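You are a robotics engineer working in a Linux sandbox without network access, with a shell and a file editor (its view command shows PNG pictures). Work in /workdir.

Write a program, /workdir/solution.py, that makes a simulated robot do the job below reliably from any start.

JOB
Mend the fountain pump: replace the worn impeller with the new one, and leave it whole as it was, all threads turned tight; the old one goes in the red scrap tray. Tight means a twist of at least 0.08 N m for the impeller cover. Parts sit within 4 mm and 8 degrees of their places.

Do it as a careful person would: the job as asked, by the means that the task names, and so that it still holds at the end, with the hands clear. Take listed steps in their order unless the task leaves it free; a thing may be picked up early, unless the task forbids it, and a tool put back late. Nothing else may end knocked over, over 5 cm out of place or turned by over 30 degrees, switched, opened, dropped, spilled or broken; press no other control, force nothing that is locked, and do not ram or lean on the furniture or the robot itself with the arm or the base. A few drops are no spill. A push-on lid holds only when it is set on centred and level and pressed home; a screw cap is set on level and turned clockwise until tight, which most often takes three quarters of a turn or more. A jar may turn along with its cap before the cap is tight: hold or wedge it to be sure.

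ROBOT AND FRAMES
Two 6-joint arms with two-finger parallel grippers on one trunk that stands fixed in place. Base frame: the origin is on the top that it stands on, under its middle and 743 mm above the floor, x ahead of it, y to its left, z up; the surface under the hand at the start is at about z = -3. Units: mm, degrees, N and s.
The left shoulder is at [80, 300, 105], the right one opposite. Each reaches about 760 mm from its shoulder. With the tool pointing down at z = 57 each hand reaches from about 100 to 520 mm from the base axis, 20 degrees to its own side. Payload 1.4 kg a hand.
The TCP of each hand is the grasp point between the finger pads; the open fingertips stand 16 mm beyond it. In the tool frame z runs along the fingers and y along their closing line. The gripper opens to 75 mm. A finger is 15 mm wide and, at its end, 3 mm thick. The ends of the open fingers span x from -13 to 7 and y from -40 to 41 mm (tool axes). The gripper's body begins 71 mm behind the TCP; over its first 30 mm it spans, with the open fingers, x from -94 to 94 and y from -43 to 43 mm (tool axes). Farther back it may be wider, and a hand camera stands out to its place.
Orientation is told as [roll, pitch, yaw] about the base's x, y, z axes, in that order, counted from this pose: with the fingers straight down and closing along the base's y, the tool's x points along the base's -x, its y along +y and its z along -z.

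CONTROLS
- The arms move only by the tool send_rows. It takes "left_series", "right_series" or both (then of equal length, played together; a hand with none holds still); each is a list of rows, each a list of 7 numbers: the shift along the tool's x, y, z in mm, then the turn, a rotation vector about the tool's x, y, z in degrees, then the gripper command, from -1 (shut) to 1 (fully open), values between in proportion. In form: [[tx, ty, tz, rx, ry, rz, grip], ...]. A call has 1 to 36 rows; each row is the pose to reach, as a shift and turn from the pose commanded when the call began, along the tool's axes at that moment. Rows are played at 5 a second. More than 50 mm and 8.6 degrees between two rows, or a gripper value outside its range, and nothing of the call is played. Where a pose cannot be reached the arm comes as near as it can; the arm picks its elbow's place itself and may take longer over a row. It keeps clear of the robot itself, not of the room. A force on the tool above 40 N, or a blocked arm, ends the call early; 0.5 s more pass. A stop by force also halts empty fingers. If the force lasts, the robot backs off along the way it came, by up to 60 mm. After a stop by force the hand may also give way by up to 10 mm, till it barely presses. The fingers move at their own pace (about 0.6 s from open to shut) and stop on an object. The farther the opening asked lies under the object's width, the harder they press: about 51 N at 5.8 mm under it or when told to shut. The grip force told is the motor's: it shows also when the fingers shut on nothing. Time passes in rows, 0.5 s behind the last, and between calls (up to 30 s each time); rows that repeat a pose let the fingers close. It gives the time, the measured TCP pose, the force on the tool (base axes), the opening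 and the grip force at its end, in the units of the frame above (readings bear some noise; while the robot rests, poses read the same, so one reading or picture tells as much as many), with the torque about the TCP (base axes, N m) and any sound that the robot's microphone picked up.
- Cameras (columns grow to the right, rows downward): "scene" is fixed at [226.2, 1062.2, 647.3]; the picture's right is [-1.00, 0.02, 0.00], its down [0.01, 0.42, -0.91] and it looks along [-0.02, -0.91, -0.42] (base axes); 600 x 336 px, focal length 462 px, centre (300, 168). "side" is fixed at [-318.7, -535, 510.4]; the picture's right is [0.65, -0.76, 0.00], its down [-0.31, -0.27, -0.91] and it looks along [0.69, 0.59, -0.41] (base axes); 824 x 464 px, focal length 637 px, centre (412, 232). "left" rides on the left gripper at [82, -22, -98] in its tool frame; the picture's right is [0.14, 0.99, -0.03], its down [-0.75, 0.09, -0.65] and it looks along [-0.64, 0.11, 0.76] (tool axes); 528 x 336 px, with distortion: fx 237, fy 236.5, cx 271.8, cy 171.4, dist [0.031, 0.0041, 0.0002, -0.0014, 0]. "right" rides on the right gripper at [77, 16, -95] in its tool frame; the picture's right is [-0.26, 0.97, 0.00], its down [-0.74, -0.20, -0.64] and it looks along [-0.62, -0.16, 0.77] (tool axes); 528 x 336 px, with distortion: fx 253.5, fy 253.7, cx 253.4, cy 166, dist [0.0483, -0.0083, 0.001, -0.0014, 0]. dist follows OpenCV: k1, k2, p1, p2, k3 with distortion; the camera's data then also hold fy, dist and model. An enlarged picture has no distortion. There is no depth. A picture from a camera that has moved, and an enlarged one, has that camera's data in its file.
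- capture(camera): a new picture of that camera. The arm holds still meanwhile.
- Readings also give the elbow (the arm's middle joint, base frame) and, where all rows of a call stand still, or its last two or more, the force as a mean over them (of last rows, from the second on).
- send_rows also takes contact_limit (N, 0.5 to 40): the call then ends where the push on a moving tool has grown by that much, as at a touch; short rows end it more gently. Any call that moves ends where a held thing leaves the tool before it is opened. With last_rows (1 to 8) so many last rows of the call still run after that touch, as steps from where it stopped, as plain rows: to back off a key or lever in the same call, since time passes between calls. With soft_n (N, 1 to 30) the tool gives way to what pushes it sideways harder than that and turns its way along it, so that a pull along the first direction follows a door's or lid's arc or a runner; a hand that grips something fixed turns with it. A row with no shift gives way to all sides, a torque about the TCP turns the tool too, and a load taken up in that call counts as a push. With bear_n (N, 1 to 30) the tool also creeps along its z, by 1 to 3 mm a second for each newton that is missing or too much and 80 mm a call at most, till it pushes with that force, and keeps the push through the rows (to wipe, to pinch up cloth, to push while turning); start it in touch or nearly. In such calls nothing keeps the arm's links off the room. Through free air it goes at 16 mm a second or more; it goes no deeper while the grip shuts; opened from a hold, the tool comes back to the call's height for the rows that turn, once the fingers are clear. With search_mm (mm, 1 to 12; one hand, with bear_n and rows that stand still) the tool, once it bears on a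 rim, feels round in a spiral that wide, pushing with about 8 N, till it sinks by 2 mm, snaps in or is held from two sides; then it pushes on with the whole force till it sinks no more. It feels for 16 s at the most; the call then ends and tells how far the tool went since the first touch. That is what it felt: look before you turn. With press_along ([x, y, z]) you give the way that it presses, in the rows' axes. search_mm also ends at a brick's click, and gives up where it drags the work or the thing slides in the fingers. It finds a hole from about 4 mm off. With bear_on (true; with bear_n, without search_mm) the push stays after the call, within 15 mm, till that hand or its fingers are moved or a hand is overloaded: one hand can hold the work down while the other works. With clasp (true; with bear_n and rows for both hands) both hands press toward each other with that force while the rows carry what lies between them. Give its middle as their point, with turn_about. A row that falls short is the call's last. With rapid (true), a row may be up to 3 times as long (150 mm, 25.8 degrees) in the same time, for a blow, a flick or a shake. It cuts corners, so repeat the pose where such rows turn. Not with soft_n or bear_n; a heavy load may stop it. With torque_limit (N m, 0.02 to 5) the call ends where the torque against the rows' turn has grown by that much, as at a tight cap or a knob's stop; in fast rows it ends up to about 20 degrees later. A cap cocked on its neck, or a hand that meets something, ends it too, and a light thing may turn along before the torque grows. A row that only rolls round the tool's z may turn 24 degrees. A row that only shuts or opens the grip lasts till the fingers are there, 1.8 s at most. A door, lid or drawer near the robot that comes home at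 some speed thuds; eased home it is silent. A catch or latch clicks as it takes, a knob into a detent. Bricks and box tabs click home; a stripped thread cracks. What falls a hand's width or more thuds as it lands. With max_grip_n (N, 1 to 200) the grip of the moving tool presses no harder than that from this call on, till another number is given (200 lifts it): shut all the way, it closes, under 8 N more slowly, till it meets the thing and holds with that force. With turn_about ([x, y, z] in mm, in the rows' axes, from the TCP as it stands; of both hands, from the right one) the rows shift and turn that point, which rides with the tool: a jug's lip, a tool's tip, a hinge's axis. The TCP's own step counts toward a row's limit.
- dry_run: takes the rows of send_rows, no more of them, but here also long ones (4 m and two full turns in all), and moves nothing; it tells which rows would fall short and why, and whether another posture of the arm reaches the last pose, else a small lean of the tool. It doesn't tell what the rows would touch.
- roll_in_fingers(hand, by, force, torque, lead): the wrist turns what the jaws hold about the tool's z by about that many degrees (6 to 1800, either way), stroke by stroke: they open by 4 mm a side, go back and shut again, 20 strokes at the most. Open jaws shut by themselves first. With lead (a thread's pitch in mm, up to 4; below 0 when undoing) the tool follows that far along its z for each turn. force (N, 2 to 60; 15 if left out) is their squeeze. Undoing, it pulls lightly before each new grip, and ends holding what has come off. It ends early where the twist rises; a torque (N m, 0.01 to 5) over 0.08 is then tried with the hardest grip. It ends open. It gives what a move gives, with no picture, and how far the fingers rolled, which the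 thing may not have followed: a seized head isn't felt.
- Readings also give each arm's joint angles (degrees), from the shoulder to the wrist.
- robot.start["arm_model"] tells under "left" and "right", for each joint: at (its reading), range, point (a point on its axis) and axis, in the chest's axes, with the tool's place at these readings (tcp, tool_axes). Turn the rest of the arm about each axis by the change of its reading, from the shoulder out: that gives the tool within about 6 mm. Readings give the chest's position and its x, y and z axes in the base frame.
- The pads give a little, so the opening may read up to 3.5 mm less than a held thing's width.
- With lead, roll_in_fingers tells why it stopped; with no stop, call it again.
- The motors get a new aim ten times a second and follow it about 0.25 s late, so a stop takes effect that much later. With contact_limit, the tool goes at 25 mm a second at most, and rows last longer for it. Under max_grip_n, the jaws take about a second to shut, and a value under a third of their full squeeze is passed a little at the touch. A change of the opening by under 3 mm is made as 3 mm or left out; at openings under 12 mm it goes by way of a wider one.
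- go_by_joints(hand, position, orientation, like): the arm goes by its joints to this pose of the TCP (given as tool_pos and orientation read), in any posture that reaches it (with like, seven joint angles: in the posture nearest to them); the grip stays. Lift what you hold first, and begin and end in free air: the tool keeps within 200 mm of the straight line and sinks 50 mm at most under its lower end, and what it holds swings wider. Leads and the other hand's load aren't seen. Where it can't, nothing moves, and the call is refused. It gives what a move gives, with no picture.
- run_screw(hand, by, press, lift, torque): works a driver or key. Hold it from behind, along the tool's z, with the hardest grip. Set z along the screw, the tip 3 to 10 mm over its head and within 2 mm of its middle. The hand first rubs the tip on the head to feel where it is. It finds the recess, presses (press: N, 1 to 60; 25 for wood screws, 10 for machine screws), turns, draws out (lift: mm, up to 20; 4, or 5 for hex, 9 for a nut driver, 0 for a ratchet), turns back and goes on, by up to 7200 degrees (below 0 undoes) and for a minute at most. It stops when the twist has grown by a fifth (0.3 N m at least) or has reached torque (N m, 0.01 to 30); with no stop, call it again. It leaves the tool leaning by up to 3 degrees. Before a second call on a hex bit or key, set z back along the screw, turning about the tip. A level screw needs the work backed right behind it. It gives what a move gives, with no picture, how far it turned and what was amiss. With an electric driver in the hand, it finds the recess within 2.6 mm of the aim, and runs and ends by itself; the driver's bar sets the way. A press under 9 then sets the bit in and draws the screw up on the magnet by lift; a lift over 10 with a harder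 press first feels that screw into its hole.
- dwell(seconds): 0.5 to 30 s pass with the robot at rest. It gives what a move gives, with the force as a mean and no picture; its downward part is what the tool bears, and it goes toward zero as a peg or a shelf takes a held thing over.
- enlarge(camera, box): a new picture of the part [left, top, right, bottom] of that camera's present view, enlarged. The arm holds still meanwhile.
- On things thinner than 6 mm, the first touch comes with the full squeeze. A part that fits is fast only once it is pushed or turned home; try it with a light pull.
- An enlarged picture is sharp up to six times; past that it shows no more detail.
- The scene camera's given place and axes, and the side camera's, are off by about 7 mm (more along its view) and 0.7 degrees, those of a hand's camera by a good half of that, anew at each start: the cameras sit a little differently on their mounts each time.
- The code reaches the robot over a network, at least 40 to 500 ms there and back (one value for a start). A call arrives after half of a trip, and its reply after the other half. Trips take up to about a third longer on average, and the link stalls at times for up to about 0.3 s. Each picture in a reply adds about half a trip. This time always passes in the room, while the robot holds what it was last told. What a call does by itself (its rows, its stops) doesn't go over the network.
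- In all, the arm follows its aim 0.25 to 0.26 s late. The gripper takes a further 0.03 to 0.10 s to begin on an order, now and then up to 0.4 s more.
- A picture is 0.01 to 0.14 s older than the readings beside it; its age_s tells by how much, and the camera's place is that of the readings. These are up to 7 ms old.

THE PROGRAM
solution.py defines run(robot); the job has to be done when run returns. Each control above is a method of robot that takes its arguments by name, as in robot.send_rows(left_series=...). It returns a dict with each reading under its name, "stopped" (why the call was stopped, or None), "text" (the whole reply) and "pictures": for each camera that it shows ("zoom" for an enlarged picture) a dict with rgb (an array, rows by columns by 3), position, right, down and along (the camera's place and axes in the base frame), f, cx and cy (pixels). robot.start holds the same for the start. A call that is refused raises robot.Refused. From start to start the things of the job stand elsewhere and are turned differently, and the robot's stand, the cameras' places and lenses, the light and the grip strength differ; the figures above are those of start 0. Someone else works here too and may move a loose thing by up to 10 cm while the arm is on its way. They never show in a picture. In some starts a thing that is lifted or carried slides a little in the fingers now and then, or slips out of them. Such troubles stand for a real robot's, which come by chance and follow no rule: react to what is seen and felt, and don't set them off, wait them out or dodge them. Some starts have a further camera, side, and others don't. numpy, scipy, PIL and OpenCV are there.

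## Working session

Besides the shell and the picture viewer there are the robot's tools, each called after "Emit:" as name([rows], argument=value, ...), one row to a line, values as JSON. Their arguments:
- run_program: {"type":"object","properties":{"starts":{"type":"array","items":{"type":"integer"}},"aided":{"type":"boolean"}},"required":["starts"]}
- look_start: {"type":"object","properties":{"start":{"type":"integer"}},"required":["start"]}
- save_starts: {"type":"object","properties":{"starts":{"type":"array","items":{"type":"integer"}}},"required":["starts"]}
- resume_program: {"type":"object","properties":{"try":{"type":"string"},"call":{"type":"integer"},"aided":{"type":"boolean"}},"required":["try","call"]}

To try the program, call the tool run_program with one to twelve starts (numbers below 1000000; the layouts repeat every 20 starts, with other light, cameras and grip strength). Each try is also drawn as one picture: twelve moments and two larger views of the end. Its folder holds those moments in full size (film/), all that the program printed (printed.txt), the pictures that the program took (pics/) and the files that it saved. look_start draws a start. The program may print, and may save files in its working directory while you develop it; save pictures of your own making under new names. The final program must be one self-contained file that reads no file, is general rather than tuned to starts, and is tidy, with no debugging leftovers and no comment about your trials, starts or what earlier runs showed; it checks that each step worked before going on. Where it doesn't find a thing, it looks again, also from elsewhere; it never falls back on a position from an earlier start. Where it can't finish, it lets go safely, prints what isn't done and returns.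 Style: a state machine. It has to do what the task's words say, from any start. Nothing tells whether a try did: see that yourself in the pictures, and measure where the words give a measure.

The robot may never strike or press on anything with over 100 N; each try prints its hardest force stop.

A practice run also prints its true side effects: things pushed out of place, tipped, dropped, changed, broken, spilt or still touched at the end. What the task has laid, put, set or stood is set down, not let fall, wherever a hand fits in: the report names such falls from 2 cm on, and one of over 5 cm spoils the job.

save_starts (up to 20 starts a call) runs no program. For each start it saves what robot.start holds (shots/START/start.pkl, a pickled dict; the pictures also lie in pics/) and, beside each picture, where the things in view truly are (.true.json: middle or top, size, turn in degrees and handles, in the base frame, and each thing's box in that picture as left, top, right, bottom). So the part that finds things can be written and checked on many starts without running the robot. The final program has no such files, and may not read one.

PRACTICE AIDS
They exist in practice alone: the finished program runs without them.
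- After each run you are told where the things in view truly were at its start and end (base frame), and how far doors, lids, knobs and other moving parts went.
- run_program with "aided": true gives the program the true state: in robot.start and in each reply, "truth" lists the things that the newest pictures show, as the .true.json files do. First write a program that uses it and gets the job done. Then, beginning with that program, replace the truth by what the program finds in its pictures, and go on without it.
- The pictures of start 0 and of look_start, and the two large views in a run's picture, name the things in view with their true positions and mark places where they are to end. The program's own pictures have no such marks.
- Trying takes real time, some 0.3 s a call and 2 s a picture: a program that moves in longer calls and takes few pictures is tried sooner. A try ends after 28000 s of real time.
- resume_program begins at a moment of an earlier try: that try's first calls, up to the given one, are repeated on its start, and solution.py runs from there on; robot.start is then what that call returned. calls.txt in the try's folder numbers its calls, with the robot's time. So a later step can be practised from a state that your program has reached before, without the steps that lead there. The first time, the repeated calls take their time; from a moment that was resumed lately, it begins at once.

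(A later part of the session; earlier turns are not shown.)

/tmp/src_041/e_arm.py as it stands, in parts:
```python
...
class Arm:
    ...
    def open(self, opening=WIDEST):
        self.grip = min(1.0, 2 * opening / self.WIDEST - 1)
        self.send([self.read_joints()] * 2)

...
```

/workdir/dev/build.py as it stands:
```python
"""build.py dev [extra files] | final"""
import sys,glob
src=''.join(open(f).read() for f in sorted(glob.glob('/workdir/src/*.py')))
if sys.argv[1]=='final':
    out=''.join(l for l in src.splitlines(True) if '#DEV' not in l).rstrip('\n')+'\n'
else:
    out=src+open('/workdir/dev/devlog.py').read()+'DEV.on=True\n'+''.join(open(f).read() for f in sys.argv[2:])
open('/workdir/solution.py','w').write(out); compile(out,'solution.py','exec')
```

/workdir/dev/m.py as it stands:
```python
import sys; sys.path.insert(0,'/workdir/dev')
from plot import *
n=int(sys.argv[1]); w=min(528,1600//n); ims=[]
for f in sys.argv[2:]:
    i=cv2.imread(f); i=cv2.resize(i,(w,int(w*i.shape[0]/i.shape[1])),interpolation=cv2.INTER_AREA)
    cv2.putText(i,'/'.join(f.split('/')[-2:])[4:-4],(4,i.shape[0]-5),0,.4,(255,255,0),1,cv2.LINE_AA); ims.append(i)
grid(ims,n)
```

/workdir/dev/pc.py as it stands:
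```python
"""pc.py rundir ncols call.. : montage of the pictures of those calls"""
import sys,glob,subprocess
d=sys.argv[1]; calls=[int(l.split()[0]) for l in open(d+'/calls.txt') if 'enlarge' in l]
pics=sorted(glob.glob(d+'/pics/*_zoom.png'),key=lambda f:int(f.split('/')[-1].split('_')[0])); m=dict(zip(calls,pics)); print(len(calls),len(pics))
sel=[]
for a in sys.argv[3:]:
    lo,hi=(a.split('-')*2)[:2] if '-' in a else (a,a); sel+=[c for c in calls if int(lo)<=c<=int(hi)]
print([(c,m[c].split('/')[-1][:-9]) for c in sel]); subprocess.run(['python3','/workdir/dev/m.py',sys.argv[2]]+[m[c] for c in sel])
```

```bash
cd /workdir; python3 dev/build.py final; awk 'length>120{print FILENAME": "FNR": "length}' solution.py; python3 -B -c "import solution; print('ok')"; cp solution.py /tmp/final_043.py; rm -rf /tmp/src_043; cp -r src /tmp/src_043
```

```text
ok
```

Emit:
run_program(starts=[123,125,129,131,132,134,135,138,121,139,126,124])

```text
start 123: the program ran to its end; ended at 1063 s after 528 calls; force stops 0; side effects: none; picture: runs/043_start123/film.png
truly, at the start (base frame, mm): new impeller middle [302.0, 209.0, 19.0], turned -76.0 degrees; foam ring middle [285.0, 37.0, 108.0], turned -81.0 degrees; impeller cover middle [285.0, 37.0, 89.0], turned -81.0 degrees; strainer cage middle [285.0, 37.0, 95.0], turned -81.0 degrees; red scrap tray top [299.0, -237.0, -2.0], turned -80.0 degrees; scrap tray middle [299.0, -237.0, 8.0], turned -80.0 degrees; pump leaflet middle [577.0, 182.0, 127.0], turned -110.0 degrees; pump motor middle [290.0, 2.0, 43.0], turned -81.0 degrees
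truly, at the end (base frame, mm): new impeller middle [284.0, 38.0, 51.0], turned -81.0 degrees; foam ring middle [285.0, 39.0, 108.0], turned -32.0 degrees; impeller cover middle [284.0, 38.0, 89.0], turned -50.0 degrees; strainer cage middle [284.0, 38.0, 95.0], turned -85.0 degrees; worn impeller middle [302.0, -237.0, 23.0], turned -76.0 degrees; red scrap tray top [299.0, -237.0, -2.0], turned -80.0 degrees; scrap tray middle [299.0, -237.0, 8.0], turned -80.0 degrees; pump motor middle [290.0, 3.0, 43.0], turned -81.0 degrees; pump leaflet middle [577.0, 182.0, 127.0], turned -110.0 degrees
unscrew: the impeller cover is no longer where it was
The pump is mended.

start 125: the program ran to its end; ended at 828 s after 519 calls; force stops 0; side effects: none; picture: runs/043_start125/film.png
truly, at the start (base frame, mm): new impeller middle [358.0, 193.0, 21.0], turned -110.0 degrees; foam ring middle [303.0, 78.0, 110.0], turned -85.0 degrees; impeller cover middle [303.0, 78.0, 91.0], turned -85.0 degrees; strainer cage middle [303.0, 78.0, 97.0], turned -85.0 degrees; red scrap tray top [306.0, -238.0, 0.0], turned -82.0 degrees; scrap tray middle [306.0, -238.0, 10.0], turned -82.0 degrees; pump leaflet middle [615.0, 122.0, 129.0], turned -77.0 degrees; pump motor middle [306.0, 42.0, 44.0], turned -85.0 degrees
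truly, at the end (base frame, mm): new impeller middle [301.0, 77.0, 53.0], turned -143.0 degrees; foam ring middle [302.0, 76.0, 110.0], turned -89.0 degrees; impeller cover middle [301.0, 77.0, 91.0], turned -87.0 degrees; strainer cage middle [301.0, 77.0, 97.0], turned -83.0 degrees; worn impeller middle [306.0, -237.0, 25.0], turned -77.0 degrees; red scrap tray top [306.0, -238.0, 0.0], turned -82.0 degrees; scrap tray middle [306.0, -238.0, 10.0], turned -82.0 degrees; pump motor middle [305.0, 41.0, 44.0], turned -84.0 degrees; pump leaflet middle [615.0, 122.0, 129.0], turned -77.0 degrees
The pump is mended.

start 129: the program ran to its end; ended at 998 s after 599 calls; force stops 0; side effects: none; picture: runs/043_start129/film.png
truly, at the start (base frame, mm): new impeller middle [162.0, 90.0, 25.0], turned 37.0 degrees; foam ring middle [303.0, 156.0, 114.0], turned -95.0 degrees; impeller cover middle [303.0, 156.0, 95.0], turned -95.0 degrees; strainer cage middle [303.0, 156.0, 101.0], turned -95.0 degrees; red scrap tray top [289.0, -100.0, 4.0], turned -89.0 degrees; pump leaflet middle [598.0, 271.0, 132.0], turned -99.0 degrees; pump motor middle [300.0, 121.0, 48.0], turned -95.0 degrees; scrap tray middle [289.0, -100.0, 14.0], turned -89.0 degrees
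truly, at the end (base frame, mm): new impeller middle [304.0, 156.0, 57.0], turned 85.0 degrees; foam ring middle [304.0, 156.0, 114.0], turned -92.0 degrees; impeller cover middle [304.0, 156.0, 95.0], turned -92.0 degrees; strainer cage middle [304.0, 156.0, 101.0], turned -93.0 degrees; worn impeller middle [293.0, -101.0, 29.0], turned -150.0 degrees; red scrap tray top [289.0, -100.0, 4.0], turned -89.0 degrees; pump motor middle [300.0, 121.0, 48.0], turned -95.0 degrees; scrap tray middle [289.0, -100.0, 14.0], turned -89.0 degrees; pump leaflet middle [598.0, 271.0, 132.0], turned -99.0 degrees
check_seated: the new impeller is not down on its seat
The pump is mended.

start 131: the program ran to its end; ended at 903 s after 530 calls; force stops 0; side effects: none; picture: runs/043_start131/film.png
truly, at the start (base frame, mm): new impeller middle [235.0, 189.0, 25.0], turned -120.0 degrees; foam ring middle [311.0, 72.0, 114.0], turned -92.0 degrees; impeller cover middle [311.0, 72.0, 95.0], turned -92.0 degrees; strainer cage middle [311.0, 72.0, 101.0], turned -92.0 degrees; red scrap tray top [359.0, -189.0, 4.0], turned -87.0 degrees; scrap tray middle [359.0, -189.0, 14.0], turned -87.0 degrees; pump leaflet middle [595.0, 156.0, 133.0], turned -94.0 degrees; pump motor middle [310.0, 36.0, 48.0], turned -92.0 degrees
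truly, at the end (base frame, mm): new impeller middle [312.0, 72.0, 57.0], turned -151.0 degrees; foam ring middle [312.0, 71.0, 114.0], turned -123.0 degrees; impeller cover middle [312.0, 72.0, 95.0], turned -98.0 degrees; strainer cage middle [312.0, 72.0, 101.0], turned -93.0 degrees; worn impeller middle [360.0, -184.0, 29.0], turned -68.0 degrees; red scrap tray top [359.0, -189.0, 4.0], turned -87.0 degrees; scrap tray middle [359.0, -189.0, 14.0], turned -87.0 degrees; pump motor middle [311.0, 37.0, 48.0], turned -92.0 degrees; pump leaflet middle [595.0, 156.0, 133.0], turned -94.0 degrees
grip: the shaft bush is no longer where it was
The pump is mended.

start 132: the program ran to its end; ended at 1044 s after 586 calls; force stops 0; side effects: none; picture: runs/043_start132/film.png
truly, at the start (base frame, mm): new impeller middle [433.0, 155.0, 22.0], turned -67.0 degrees; foam ring middle [320.0, 144.0, 111.0], turned -95.0 degrees; impeller cover middle [320.0, 144.0, 92.0], turned -95.0 degrees; strainer cage middle [320.0, 144.0, 98.0], turned -95.0 degrees; red scrap tray top [306.0, -149.0, 1.0], turned -92.0 degrees; scrap tray middle [306.0, -149.0, 11.0], turned -92.0 degrees; pump motor middle [317.0, 108.0, 45.0], turned -95.0 degrees; pump leaflet middle [660.0, 211.0, 130.0], turned -101.0 degrees
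truly, at the end (base frame, mm): new impeller middle [320.0, 144.0, 54.0], turned -35.0 degrees; foam ring middle [321.0, 143.0, 111.0], turned -102.0 degrees; impeller cover middle [320.0, 144.0, 92.0], turned -100.0 degrees; strainer cage middle [320.0, 144.0, 98.0], turned -94.0 degrees; worn impeller middle [303.0, -149.0, 26.0], turned 180.0 degrees; red scrap tray top [306.0, -149.0, 1.0], turned -92.0 degrees; scrap tray middle [306.0, -149.0, 11.0], turned -92.0 degrees; pump motor middle [317.0, 108.0, 45.0], turned -95.0 degrees; pump leaflet middle [660.0, 211.0, 130.0], turned -101.0 degrees
scrap: the left hand cannot reach [ 316. -146.   95.]
scrap: the left hand cannot reach [ 315. -149.   94.]
scrap: the left hand cannot reach [ 311. -150.   94.]
scrap: the left hand cannot reach [ 311. -147.   95.]
The pump is mended.

start 134: the program ran to its end; ended at 923 s after 507 calls; force stops 0; side effects: none; picture: runs/043_start134/film.png
truly, at the start (base frame, mm): new impeller middle [153.0, 112.0, 18.0], turned -99.0 degrees; foam ring middle [313.0, 94.0, 107.0], turned -80.0 degrees; impeller cover middle [313.0, 94.0, 88.0], turned -80.0 degrees; strainer cage middle [313.0, 94.0, 94.0], turned -80.0 degrees; scrap tray middle [327.0, -209.0, 7.0], turned -92.0 degrees; pump leaflet middle [579.0, 201.0, 126.0], turned -93.0 degrees; pump motor middle [318.0, 59.0, 42.0], turned -80.0 degrees
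truly, at the end (base frame, mm): foam ring middle [311.0, 94.0, 107.0], turned -83.0 degrees; impeller cover middle [311.0, 94.0, 88.0], turned -83.0 degrees; strainer cage middle [311.0, 94.0, 94.0], turned -77.0 degrees; worn impeller middle [333.0, -211.0, 22.0], turned -73.0 degrees; red scrap tray top [327.0, -209.0, -3.0], turned -92.0 degrees; scrap tray middle [327.0, -209.0, 7.0], turned -92.0 degrees; pump motor middle [318.0, 59.0, 42.0], turned -79.0 degrees; pump leaflet middle [579.0, 201.0, 126.0], turned -93.0 degrees
The pump is mended.

start 135: the program ran to its end; ended at 887 s after 541 calls; force stops 0; side effects: none; picture: runs/043_start135/film.png
truly, at the start (base frame, mm): new impeller middle [155.0, 106.0, 23.0], turned 50.0 degrees; foam ring middle [307.0, 16.0, 112.0], turned -96.0 degrees; impeller cover middle [307.0, 16.0, 93.0], turned -96.0 degrees; strainer cage middle [307.0, 16.0, 99.0], turned -96.0 degrees; red scrap tray top [326.0, -242.0, 2.0], turned -92.0 degrees; scrap tray middle [326.0, -242.0, 12.0], turned -92.0 degrees; pump leaflet middle [626.0, 101.0, 131.0], turned -81.0 degrees; pump motor middle [303.0, -19.0, 46.0], turned -96.0 degrees
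truly, at the end (base frame, mm): new impeller middle [307.0, 16.0, 55.0], turned 24.0 degrees; foam ring middle [307.0, 15.0, 112.0], turned -115.0 degrees; impeller cover middle [307.0, 16.0, 93.0], turned -105.0 degrees; strainer cage middle [307.0, 16.0, 99.0], turned -102.0 degrees; worn impeller middle [325.0, -242.0, 27.0], turned -79.0 degrees; red scrap tray top [326.0, -242.0, 2.0], turned -92.0 degrees; scrap tray middle [326.0, -242.0, 12.0], turned -92.0 degrees; pump motor middle [303.0, -19.0, 46.0], turned -96.0 degrees; pump leaflet middle [626.0, 101.0, 131.0], turned -81.0 degrees
The pump is mended.

start 138: the program ran to its end; ended at 849 s after 506 calls; force stops 0; side effects: none; picture: runs/043_start138/film.png
truly, at the start (base frame, mm): new impeller middle [223.0, 82.0, 15.0], turned 93.0 degrees; foam ring middle [312.0, 196.0, 104.0], turned -92.0 degrees; impeller cover middle [312.0, 196.0, 85.0], turned -92.0 degrees; strainer cage middle [312.0, 196.0, 91.0], turned -92.0 degrees; red scrap tray top [306.0, -137.0, -6.0], turned -83.0 degrees; pump motor middle [310.0, 160.0, 39.0], turned -92.0 degrees; scrap tray middle [306.0, -137.0, 4.0], turned -83.0 degrees; pump leaflet middle [593.0, 99.0, 123.0], turned -88.0 degrees
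truly, at the end (base frame, mm): new impeller middle [311.0, 196.0, 47.0], turned 88.0 degrees; foam ring middle [311.0, 196.0, 104.0], turned -168.0 degrees; impeller cover middle [311.0, 196.0, 85.0], turned -105.0 degrees; strainer cage middle [311.0, 196.0, 91.0], turned -96.0 degrees; worn impeller middle [307.0, -137.0, 19.0], turned -151.0 degrees; red scrap tray top [306.0, -137.0, -6.0], turned -83.0 degrees; pump motor middle [310.0, 160.0, 39.0], turned -92.0 degrees; scrap tray middle [306.0, -137.0, 4.0], turned -83.0 degrees; pump leaflet middle [593.0, 99.0, 123.0], turned -88.0 degrees
The pump is mended.

start 121: the program ran to its end; ended at 1106 s after 533 calls; force stops 0; side effects: none; picture: runs/043_start121/film.png
truly, at the start (base frame, mm): new impeller middle [253.0, 265.0, 22.0], turned 5.0 degrees; foam ring middle [266.0, -62.0, 111.0], turned -86.0 degrees; impeller cover middle [266.0, -62.0, 92.0], turned -86.0 degrees; strainer cage middle [266.0, -62.0, 98.0], turned -86.0 degrees; red scrap tray top [275.0, -361.0, 1.0], turned -95.0 degrees; scrap tray middle [275.0, -361.0, 11.0], turned -95.0 degrees; pump motor middle [268.0, -98.0, 45.0], turned -86.0 degrees; pump leaflet middle [554.0, 24.0, 130.0], turned -108.0 degrees
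truly, at the end (base frame, mm): new impeller middle [265.0, -62.0, 54.0], turned -86.0 degrees; foam ring middle [265.0, -61.0, 111.0], turned -89.0 degrees; impeller cover middle [265.0, -62.0, 92.0], turned -85.0 degrees; strainer cage middle [265.0, -62.0, 98.0], turned -76.0 degrees; worn impeller middle [270.0, -364.0, 26.0], turned -108.0 degrees; red scrap tray top [275.0, -361.0, 1.0], turned -95.0 degrees; scrap tray middle [275.0, -361.0, 11.0], turned -95.0 degrees; pump motor middle [268.0, -97.0, 45.0], turned -85.0 degrees; pump leaflet middle [554.0, 24.0, 130.0], turned -108.0 degrees
The pump is mended.

start 139: the program ran to its end; ended at 941 s after 366 calls; force stops 0; side effects: none; picture: runs/043_start139/film.png
truly, at the start (base frame, mm): new impeller middle [220.0, 137.0, 20.0], turned 12.0 degrees; foam ring middle [232.0, -48.0, 109.0], turned -81.0 degrees; impeller cover middle [232.0, -48.0, 90.0], turned -81.0 degrees; strainer cage middle [232.0, -48.0, 96.0], turned -81.0 degrees; red scrap tray top [263.0, -363.0, -1.0], turned -105.0 degrees; scrap tray middle [263.0, -363.0, 9.0], turned -105.0 degrees; pump motor middle [237.0, -83.0, 43.0], turned -81.0 degrees; pump leaflet middle [493.0, 9.0, 127.0], turned -78.0 degrees
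truly, at the end (base frame, mm): new impeller middle [169.0, 121.0, 9.0], turned 41.0 degrees; shaft bushing middle [399.0, -381.0, 1.0], turned -150.0 degrees; foam ring middle [340.0, -202.0, 43.0], turned -113.0 degrees; impeller cover middle [340.0, -201.0, 23.0], turned -113.0 degrees; strainer cage middle [150.0, 47.0, 29.0], turned -66.0 degrees; worn impeller middle [269.0, -348.0, 24.0], turned -104.0 degrees; red scrap tray top [263.0, -363.0, -1.0], turned -105.0 degrees; scrap tray middle [263.0, -363.0, 9.0], turned -105.0 degrees; pump motor middle [236.0, -83.0, 43.0], turned -80.0 degrees; pump leaflet middle [507.0, 3.0, 127.0], turned -81.0 degrees
grip: the new impeller is no longer where it was
pick_up_fallen: the left arm was stopped: stopped in row 6 (left hand): the arm was blocked; the commanded pose is now the measured one
put_aside: the left hand cannot reach [237. 166.  75.]
put_aside: the left hand cannot reach [237. 166.  75.]
put_aside: the left hand cannot reach [237. 166.  75.]
put_aside: the left hand cannot reach [237. 166.  75.]
put_aside: the left hand cannot reach [237. 166.  75.]
put_aside: the left hand cannot reach [237. 166.  75.]
put_aside: the left hand cannot reach [237. 166.  75.]
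put_aside: the left hand cannot reach [237. 166.  75.]
put_aside: the left hand cannot reach [237. 166.  75.]
put_aside: the left hand cannot reach [237. 166.  75.]
put_aside: the left hand cannot reach [237. 166.  75.]
Not done: fit the new impeller, fit the shaft bush, fit the impeller cover, fit the strainer cage.

start 126: the program ran to its end; ended at 1036 s after 527 calls; force stops 0; side effects: none; picture: runs/043_start126/film.png
truly, at the start (base frame, mm): new impeller middle [118.0, 95.0, 21.0], turned -32.0 degrees; foam ring middle [229.0, -26.0, 110.0], turned -93.0 degrees; impeller cover middle [229.0, -26.0, 91.0], turned -93.0 degrees; strainer cage middle [229.0, -26.0, 97.0], turned -93.0 degrees; red scrap tray top [208.0, -336.0, 0.0], turned -77.0 degrees; scrap tray middle [208.0, -336.0, 10.0], turned -77.0 degrees; pump leaflet middle [488.0, 45.0, 129.0], turned -101.0 degrees; pump motor middle [227.0, -62.0, 45.0], turned -93.0 degrees
truly, at the end (base frame, mm): new impeller middle [232.0, -26.0, 53.0], turned -27.0 degrees; foam ring middle [232.0, -26.0, 110.0], turned -92.0 degrees; impeller cover middle [232.0, -26.0, 91.0], turned -89.0 degrees; strainer cage middle [232.0, -26.0, 97.0], turned -94.0 degrees; red scrap tray top [208.0, -336.0, 0.0], turned -77.0 degrees; scrap tray middle [208.0, -336.0, 10.0], turned -77.0 degrees; pump motor middle [233.0, -62.0, 45.0], turned -87.0 degrees; pump leaflet middle [488.0, 45.0, 129.0], turned -101.0 degrees
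The pump is mended.

start 124: the program ran to its end; ended at 898 s after 543 calls; force stops 0; side effects: none; picture: runs/043_start124/film.png
truly, at the start (base frame, mm): new impeller middle [252.0, 349.0, 20.0], turned -149.0 degrees; foam ring middle [278.0, 79.0, 109.0], turned -94.0 degrees; impeller cover middle [278.0, 79.0, 90.0], turned -94.0 degrees; strainer cage middle [278.0, 79.0, 96.0], turned -94.0 degrees; red scrap tray top [271.0, -234.0, -1.0], turned -98.0 degrees; scrap tray middle [271.0, -234.0, 9.0], turned -98.0 degrees; pump leaflet middle [587.0, 169.0, 127.0], turned -102.0 degrees; pump motor middle [275.0, 44.0, 43.0], turned -94.0 degrees
truly, at the end (base frame, mm): new impeller middle [278.0, 80.0, 52.0], turned 146.0 degrees; foam ring middle [278.0, 79.0, 109.0], turned -94.0 degrees; impeller cover middle [278.0, 80.0, 90.0], turned -93.0 degrees; strainer cage middle [278.0, 80.0, 96.0], turned -93.0 degrees; worn impeller middle [274.0, -233.0, 24.0], turned 166.0 degrees; red scrap tray top [271.0, -234.0, -1.0], turned -98.0 degrees; scrap tray middle [271.0, -234.0, 9.0], turned -98.0 degrees; pump motor middle [275.0, 44.0, 43.0], turned -94.0 degrees; pump leaflet middle [587.0, 169.0, 127.0], turned -102.0 degrees
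lift: the right arm was stopped: stopped in row 16 (right hand): the held thing left the tool; the commanded pose is now the measured one
The pump is mended.
```

View /workdir/runs/043_start139/film.png

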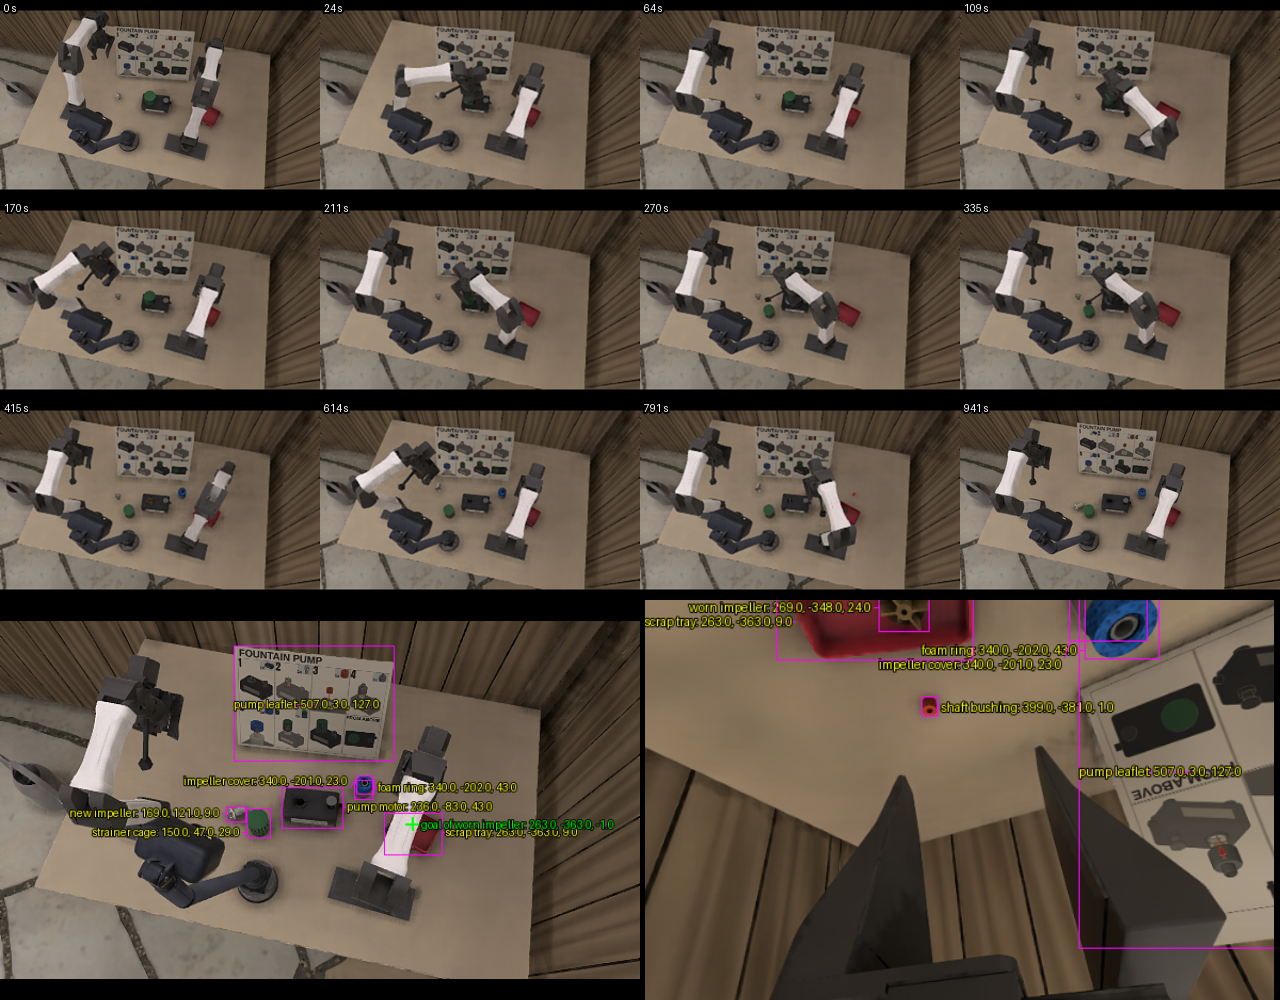

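```bash
cd /workdir; python3 dev/pc.py runs/043_start139 7 232-330 | cut -c1-1000; grep -v "send_rows$\|enlarge$" runs/043_start139/calls.txt | head
```

```text
123 123
[(232, '269'), (233, '270'), (237, '274'), (238, '275'), (240, '278'), (241, '279'), (244, '283'), (245, '284'), (246, '285'), (247, '286'), (248, '287'), (249, '288'), (250, '289'), (251, '290'), (252, '291'), (253, '292'), (254, '293'), (257, '296'), (258, '297'), (259, '299'), (260, '300'), (261, '301'), (262, '302'), (263, '303'), (264, '304'), (265, '306'), (266, '307'), (267, '308'), (268, '309'), (269, '311'), (270, '312'), (273, '316'), (274, '317'), (275, '318'), (276, '319'), (277, '320'), (278, '321'), (279, '322'), (280, '323'), (283, '327'), (284, '328'), (287, '331'), (289, '333'), (294, '339'), (297, '342'), (302, '347'), (307, '352'), (311, '356'), (315, '360'), (319, '364'), (323, '369'), (327, '373')]
```

View /workdir/pics/m.png

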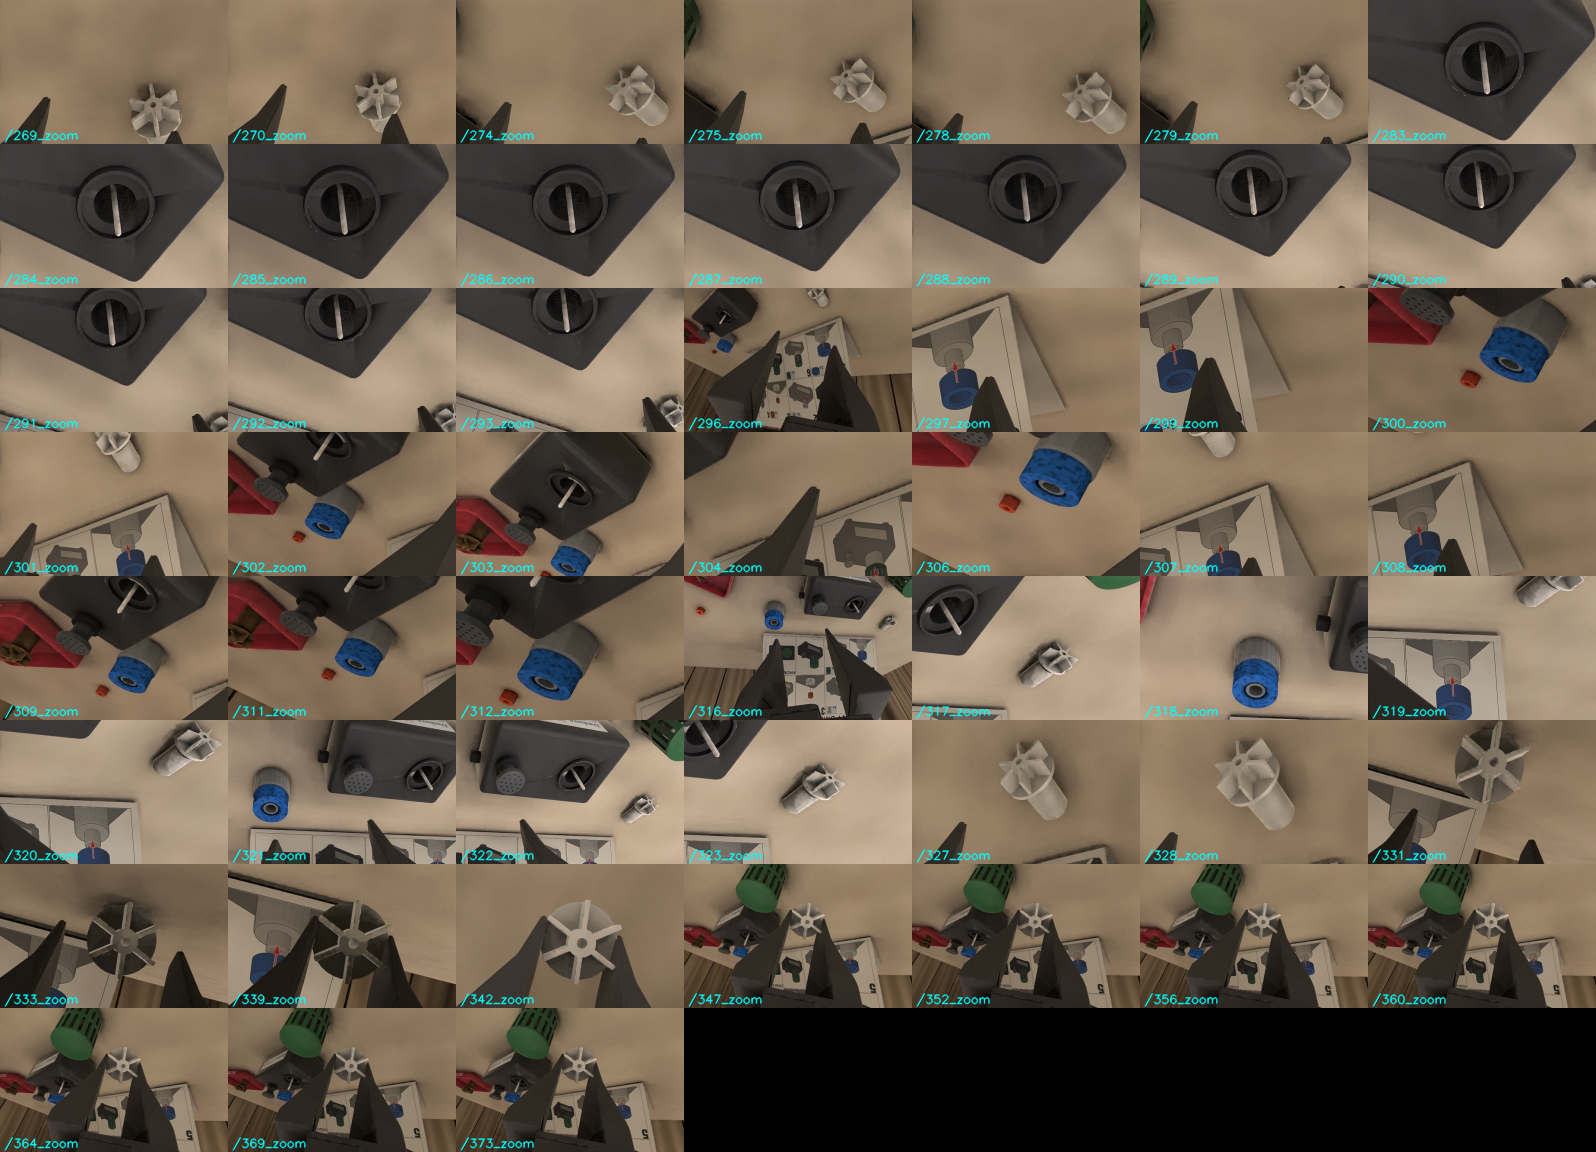

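```bash
cd /workdir; python3 dev/pc.py runs/043_start139 4 224-233 | cut -c1-1000; sed -n '224,236p;286,304p' runs/043_start139/calls.txt | tr '\n' ';'; python3 dev/build.py dev
```

```text
123 123
[(225, '261'), (226, '262'), (229, '265'), (232, '269'), (233, '270')]
224 481.2 s send_rows;225 481.4 s enlarge;226 482.4 s enlarge;227 485.7 s send_rows;228 490.2 s send_rows;229 490.4 s enlarge;230 492.6 s send_rows;231 495.1 s send_rows;232 495.3 s enlarge;233 496.3 s enlarge;234 508.7 s send_rows;235 509.6 s send_rows;236 512.9 s send_rows;286 823.3 s send_rows;287 823.4 s enlarge;288 827.1 s send_rows;289 827.3 s enlarge;290 830.1 s send_rows;291 832.2 s send_rows;292 834.5 s send_rows;293 835.4 s send_rows;294 835.6 s enlarge;295 845.1 s send_rows;296 846.5 s send_rows;297 846.7 s enlarge;298 849.3 s send_rows;299 850.2 s send_rows;300 851.1 s send_rows;301 857.1 s send_rows;302 857.3 s enlarge;303 858.5 s send_rows;304 859.3 s send_rows;
```

View /workdir/pics/m.png

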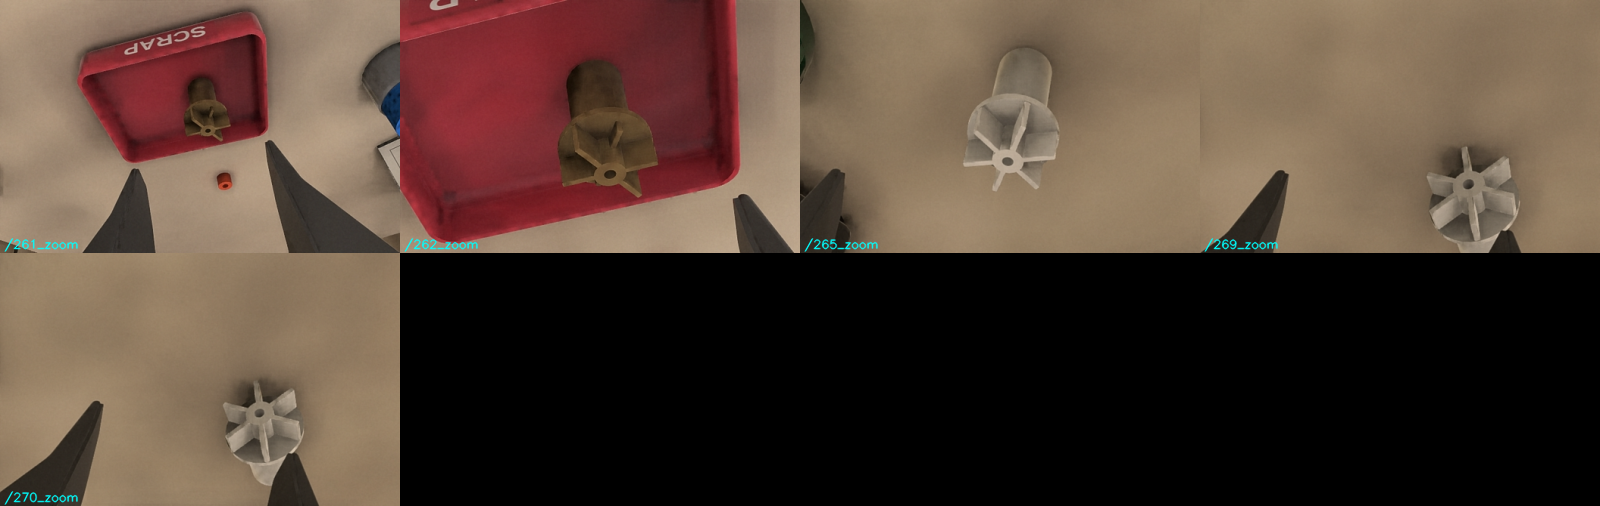

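Emit:
run_program(starts=[139,123,129,132], aided=true)

```text
start 139: the program ran to its end; ended at 897 s after 524 calls; force stops 0; side effects: none; picture: runs/044_start139/film.png
truly, at the start (base frame, mm): new impeller middle [220.0, 137.0, 20.0], turned 12.0 degrees; foam ring middle [232.0, -48.0, 109.0], turned -81.0 degrees; impeller cover middle [232.0, -48.0, 90.0], turned -81.0 degrees; strainer cage middle [232.0, -48.0, 96.0], turned -81.0 degrees; red scrap tray top [263.0, -363.0, -1.0], turned -105.0 degrees; scrap tray middle [263.0, -363.0, 9.0], turned -105.0 degrees; pump motor middle [237.0, -83.0, 43.0], turned -81.0 degrees; pump leaflet middle [493.0, 9.0, 127.0], turned -78.0 degrees
truly, at the end (base frame, mm): new impeller middle [230.0, -48.0, 52.0], turned -19.0 degrees; foam ring middle [231.0, -48.0, 109.0], turned -79.0 degrees; impeller cover middle [230.0, -48.0, 90.0], turned -78.0 degrees; strainer cage middle [230.0, -48.0, 96.0], turned -84.0 degrees; worn impeller middle [271.0, -346.0, 24.0], turned -104.0 degrees; red scrap tray top [263.0, -363.0, -1.0], turned -105.0 degrees; scrap tray middle [263.0, -363.0, 9.0], turned -105.0 degrees; pump motor middle [236.0, -83.0, 43.0], turned -80.0 degrees; pump leaflet middle [493.0, 9.0, 127.0], turned -78.0 degrees
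The pump is mended.

start 123: the program ran to its end; ended at 992 s after 509 calls; force stops 0; side effects: none; picture: runs/044_start123/film.png
truly, at the start (base frame, mm): new impeller middle [302.0, 209.0, 19.0], turned -76.0 degrees; foam ring middle [285.0, 37.0, 108.0], turned -81.0 degrees; impeller cover middle [285.0, 37.0, 89.0], turned -81.0 degrees; strainer cage middle [285.0, 37.0, 95.0], turned -81.0 degrees; red scrap tray top [299.0, -237.0, -2.0], turned -80.0 degrees; scrap tray middle [299.0, -237.0, 8.0], turned -80.0 degrees; pump leaflet middle [577.0, 182.0, 127.0], turned -110.0 degrees; pump motor middle [290.0, 2.0, 43.0], turned -81.0 degrees
truly, at the end (base frame, mm): new impeller middle [285.0, 37.0, 51.0], turned -81.0 degrees; foam ring middle [284.0, 37.0, 108.0], turned -79.0 degrees; impeller cover middle [285.0, 37.0, 89.0], turned -79.0 degrees; strainer cage middle [285.0, 37.0, 95.0], turned -80.0 degrees; worn impeller middle [302.0, -238.0, 23.0], turned -77.0 degrees; red scrap tray top [299.0, -237.0, -2.0], turned -80.0 degrees; scrap tray middle [299.0, -237.0, 8.0], turned -80.0 degrees; pump motor middle [290.0, 2.0, 43.0], turned -80.0 degrees; pump leaflet middle [577.0, 182.0, 127.0], turned -110.0 degrees
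The pump is mended.

start 129: the program ran to its end; ended at 858 s after 536 calls; force stops 0; side effects: none; picture: runs/044_start129/film.png
truly, at the start (base frame, mm): new impeller middle [162.0, 90.0, 25.0], turned 37.0 degrees; foam ring middle [303.0, 156.0, 114.0], turned -95.0 degrees; impeller cover middle [303.0, 156.0, 95.0], turned -95.0 degrees; strainer cage middle [303.0, 156.0, 101.0], turned -95.0 degrees; red scrap tray top [289.0, -100.0, 4.0], turned -89.0 degrees; pump leaflet middle [598.0, 271.0, 132.0], turned -99.0 degrees; pump motor middle [300.0, 121.0, 48.0], turned -95.0 degrees; scrap tray middle [289.0, -100.0, 14.0], turned -89.0 degrees
truly, at the end (base frame, mm): new impeller middle [302.0, 157.0, 57.0], turned 85.0 degrees; foam ring middle [303.0, 157.0, 114.0], turned -111.0 degrees; impeller cover middle [302.0, 157.0, 95.0], turned -109.0 degrees; strainer cage middle [302.0, 157.0, 101.0], turned -104.0 degrees; worn impeller middle [298.0, -101.0, 29.0], turned -150.0 degrees; red scrap tray top [289.0, -100.0, 4.0], turned -89.0 degrees; pump motor middle [299.0, 121.0, 48.0], turned -94.0 degrees; scrap tray middle [289.0, -100.0, 14.0], turned -89.0 degrees; pump leaflet middle [598.0, 271.0, 132.0], turned -99.0 degrees
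The pump is mended.

start 132: the program ran to its end; ended at 944 s after 551 calls; force stops 0; side effects: none; picture: runs/044_start132/film.png
truly, at the start (base frame, mm): new impeller middle [433.0, 155.0, 22.0], turned -67.0 degrees; foam ring middle [320.0, 144.0, 111.0], turned -95.0 degrees; impeller cover middle [320.0, 144.0, 92.0], turned -95.0 degrees; strainer cage middle [320.0, 144.0, 98.0], turned -95.0 degrees; red scrap tray top [306.0, -149.0, 1.0], turned -92.0 degrees; scrap tray middle [306.0, -149.0, 11.0], turned -92.0 degrees; pump motor middle [317.0, 108.0, 45.0], turned -95.0 degrees; pump leaflet middle [660.0, 211.0, 130.0], turned -101.0 degrees
truly, at the end (base frame, mm): new impeller middle [316.0, 146.0, 54.0], turned -32.0 degrees; foam ring middle [316.0, 146.0, 111.0], turned -99.0 degrees; impeller cover middle [316.0, 146.0, 92.0], turned -97.0 degrees; strainer cage middle [316.0, 146.0, 98.0], turned -93.0 degrees; worn impeller middle [305.0, -146.0, 26.0], turned -150.0 degrees; red scrap tray top [306.0, -149.0, 1.0], turned -92.0 degrees; scrap tray middle [306.0, -149.0, 11.0], turned -92.0 degrees; pump motor middle [314.0, 110.0, 45.0], turned -92.0 degrees; pump leaflet middle [660.0, 211.0, 130.0], turned -101.0 degrees
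scrap: the left hand cannot reach [ 311. -149.   96.]
The pump is mended.
```

```bash
cd /workdir; cat dev/resumes.py; grep -n "def dev_restore" -A26 dev/devlog.py; ls runs/044_start139/state_2[23]*; cat runs/044_start139/state_2[23]?_locate.txt | tail -1 | cut -c1-100
```

```text
"""resumes.py nsteps statefiles...: one solution.py that resumes at whichever state matches the time; stops after nsteps steps"""
import sys,os,subprocess
D={}
for f in sys.argv[2:]:
    d=eval(open(f).read().replace('np.True_','True').replace('np.False_','False')); r=os.path.dirname(f)
    t=next(float(l.split()[1]) for l in open(r+'/calls.txt') if l.split()[0]==str(d['calls'])); D[t]=d; print(os.path.basename(r),d['calls'],t)
open('/tmp/res.py','w').write(f'''
DEV_D={D!r}
def run(robot):
    job=dev_restore(robot,DEV_D[min(DEV_D,key=lambda t:abs(t-robot.start['t']))]); job.steps=job.steps[:{sys.argv[1]}]; job.run()
''')
subprocess.run(['python3','/workdir/dev/build.py','dev','/tmp/res.py'])
52:def dev_restore(robot,d):
53-    parts={p.name:p for p in (CAGE,COVER,BUSH,WORN,NEW,WELL,MOTOR,TRAY,LEAFLET,FOAM,BARE_COVER)}; P=lambda a:a and Pose(a[0],np.array(a[1]))
54-    robot.start.setdefault('arm_model',d['arm_model']); robot.start.setdefault('chest position',d['chest'])
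55-    robot.start['pictures']={s:dict(rgb=np.zeros((336,528,3),np.uint8),position=[0,0,0],right=[1,0,0],down=[0,1,0],along=[0,0,1],f=1,cx=0,cy=0) for s in('left','right')}
56-    job=Job(robot); DEV.calls=d['calls']; job.bench.stack=[parts[n] for n in d['stack']]; job.bench.places={parts[k]:P(v) for k,v in d['places'].items()}
57-    for h,e in zip(job.hands,d['hands']):
58-        h.calibrated=e['cal']; h.part=parts.get(e['part']); h.grasp=P(e['grasp']); h.eye.mount=P(e['mount']); h.eye.lens=View(h.eye.lens.rgb,P(e['lens'][0]),*e['lens'][1:])
59-        a=h.arm; a.offsets,a.shift,a.aim,a.grip=np.array(e['offsets']),np.array(e['shift']),np.array(e['aim']),e['grip']
60-    job.bench.spins={parts[k]:np.array(v) for k,v in d.get('spins',{}).items()}; job.takers=job.hands[:d.get('takers',0)]
61-    job.steps=[(a,parts[n]) for a,n in d['steplist']] if 'steplist' in d else STEPS[-d['steps']:]; job.surveyed=d['surveyed']; job.hand=job.hands[d['hand']]; DEV.first=d['state']
62-    return job
63-def dev_trouble(e):
64-    dev_log('TROUBLE',repr(e),' '.join(f'{f.name}:{f.lineno}' for f in _tb.extract_tb(e.__traceback__)[1:]))
65-    if not isinstance(e,Setback): print('BUG',' '.join(f'{f.name}:{f.lineno}' for f in _tb.extract_tb(e.__traceback__)[1:]))
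runs/044_start139/state_225_locate.txt
runs/044_start139/state_238_put_on.txt
{'arm_model': {'left': {'at': [0.59, 25.13, 0.0, 76.46, 79.24, 89.33, 0.86], 'range': [[-148.0, 173.
```

```bash
cd /workdir; sed -i "s/np.array(e\['shift'\]),np.array(e\['aim'\]),e\['grip'\]/np.array(e['shift']),a.read_joints() if e['aim'] is None else np.array(e['aim']),e['grip']/" dev/devlog.py
cat > dev/borrow.py <<'EOF'
"""borrow.py statefile rundir call [state]: a state file for a final-build try, from a dev try on the same start"""
import sys
d=eval(open(sys.argv[1]).read().replace('np.True_','True').replace('np.False_','False')); d['calls']=int(sys.argv[3])
if sys.argv[4:]: d['state']=sys.argv[4]
for h in d['hands']: h['aim']=None
f=f"{sys.argv[2]}/state_{d['calls']:03d}_{d['state']}.txt"; open(f,'w').write(repr(d)); print(f)
EOF
python3 dev/borrow.py runs/044_start139/state_225_locate.txt runs/043_start139 235; python3 dev/resumes.py 1 runs/043_start139/state_235_locate.txt; grep -o "'places': .*'hands'" runs/043_start139/state_235_locate.txt | python3 -c "
import sys; d=eval('{'+sys.stdin.read().strip()[:-9]+'}'); print({k:[round(x) for x in v[0]] for k,v in d['places'].items()})"
```

```text
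runs/043_start139/state_235_locate.txt
043_start139 235 509.6
{'pump': [231, -45, 66], 'shaft': [231, -45, 66], 'leaflet': [397, -4, 0], 'new impeller': [217, 137, -3], 'scrap tray': [263, -364, -2], 'strainer cage': [151, 51, 2], 'impeller cover': [331, -210, -1], 'shaft bush': [401, -380, -2], 'worn impeller': [271, -347, 2]}
```

Emit:
resume_program(try="043_start139", call=235, aided=true)

```text
start 139: the program ran to its end; ended at 891 s after 131 calls; force stops 0; side effects: none; picture: runs/045_start139/film.png
truly, at the start (base frame, mm): new impeller middle [220.0, 137.0, 20.0], turned 12.0 degrees; foam ring middle [232.0, -48.0, 109.0], turned -81.0 degrees; impeller cover middle [232.0, -48.0, 90.0], turned -81.0 degrees; strainer cage middle [232.0, -48.0, 96.0], turned -81.0 degrees; red scrap tray top [263.0, -363.0, -1.0], turned -105.0 degrees; scrap tray middle [263.0, -363.0, 9.0], turned -105.0 degrees; pump motor middle [237.0, -83.0, 43.0], turned -81.0 degrees; pump leaflet middle [493.0, 9.0, 127.0], turned -78.0 degrees
truly, at the end (base frame, mm): new impeller middle [169.0, 123.0, 9.0], turned 41.0 degrees; shaft bushing middle [399.0, -381.0, 1.0], turned -150.0 degrees; foam ring middle [340.0, -202.0, 43.0], turned -113.0 degrees; impeller cover middle [340.0, -201.0, 23.0], turned -113.0 degrees; strainer cage middle [150.0, 47.0, 29.0], turned -66.0 degrees; worn impeller middle [269.0, -348.0, 24.0], turned -104.0 degrees; red scrap tray top [263.0, -363.0, -1.0], turned -105.0 degrees; scrap tray middle [263.0, -363.0, 9.0], turned -105.0 degrees; pump motor middle [236.0, -83.0, 43.0], turned -80.0 degrees; pump leaflet middle [497.0, 8.0, 127.0], turned -79.0 degrees
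pick_up_fallen: the left arm was stopped: stopped in row 36 (left hand): the arm was blocked (forearm on something outside); the commanded pose is now the measured one
put_aside: the left hand cannot reach [237. 165.  75.]
put_aside: the left hand cannot reach [237. 165.  75.]
put_aside: the left hand cannot reach [237. 165.  75.]
put_aside: the left hand cannot reach [237. 165.  75.]
put_aside: the left hand cannot reach [237. 165.  75.]
put_aside: the left hand cannot reach [237. 165.  75.]
put_aside: the left hand cannot reach [237. 165.  75.]
put_aside: the left hand cannot reach [237. 165.  75.]
put_aside: the left hand cannot reach [237. 165.  75.]
put_aside: the left hand cannot reach [237. 165.  75.]
put_aside: the left hand cannot reach [237. 165.  75.]
put_aside: the left hand cannot reach [237. 165.  75.]
Not done: fit the new impeller.
```

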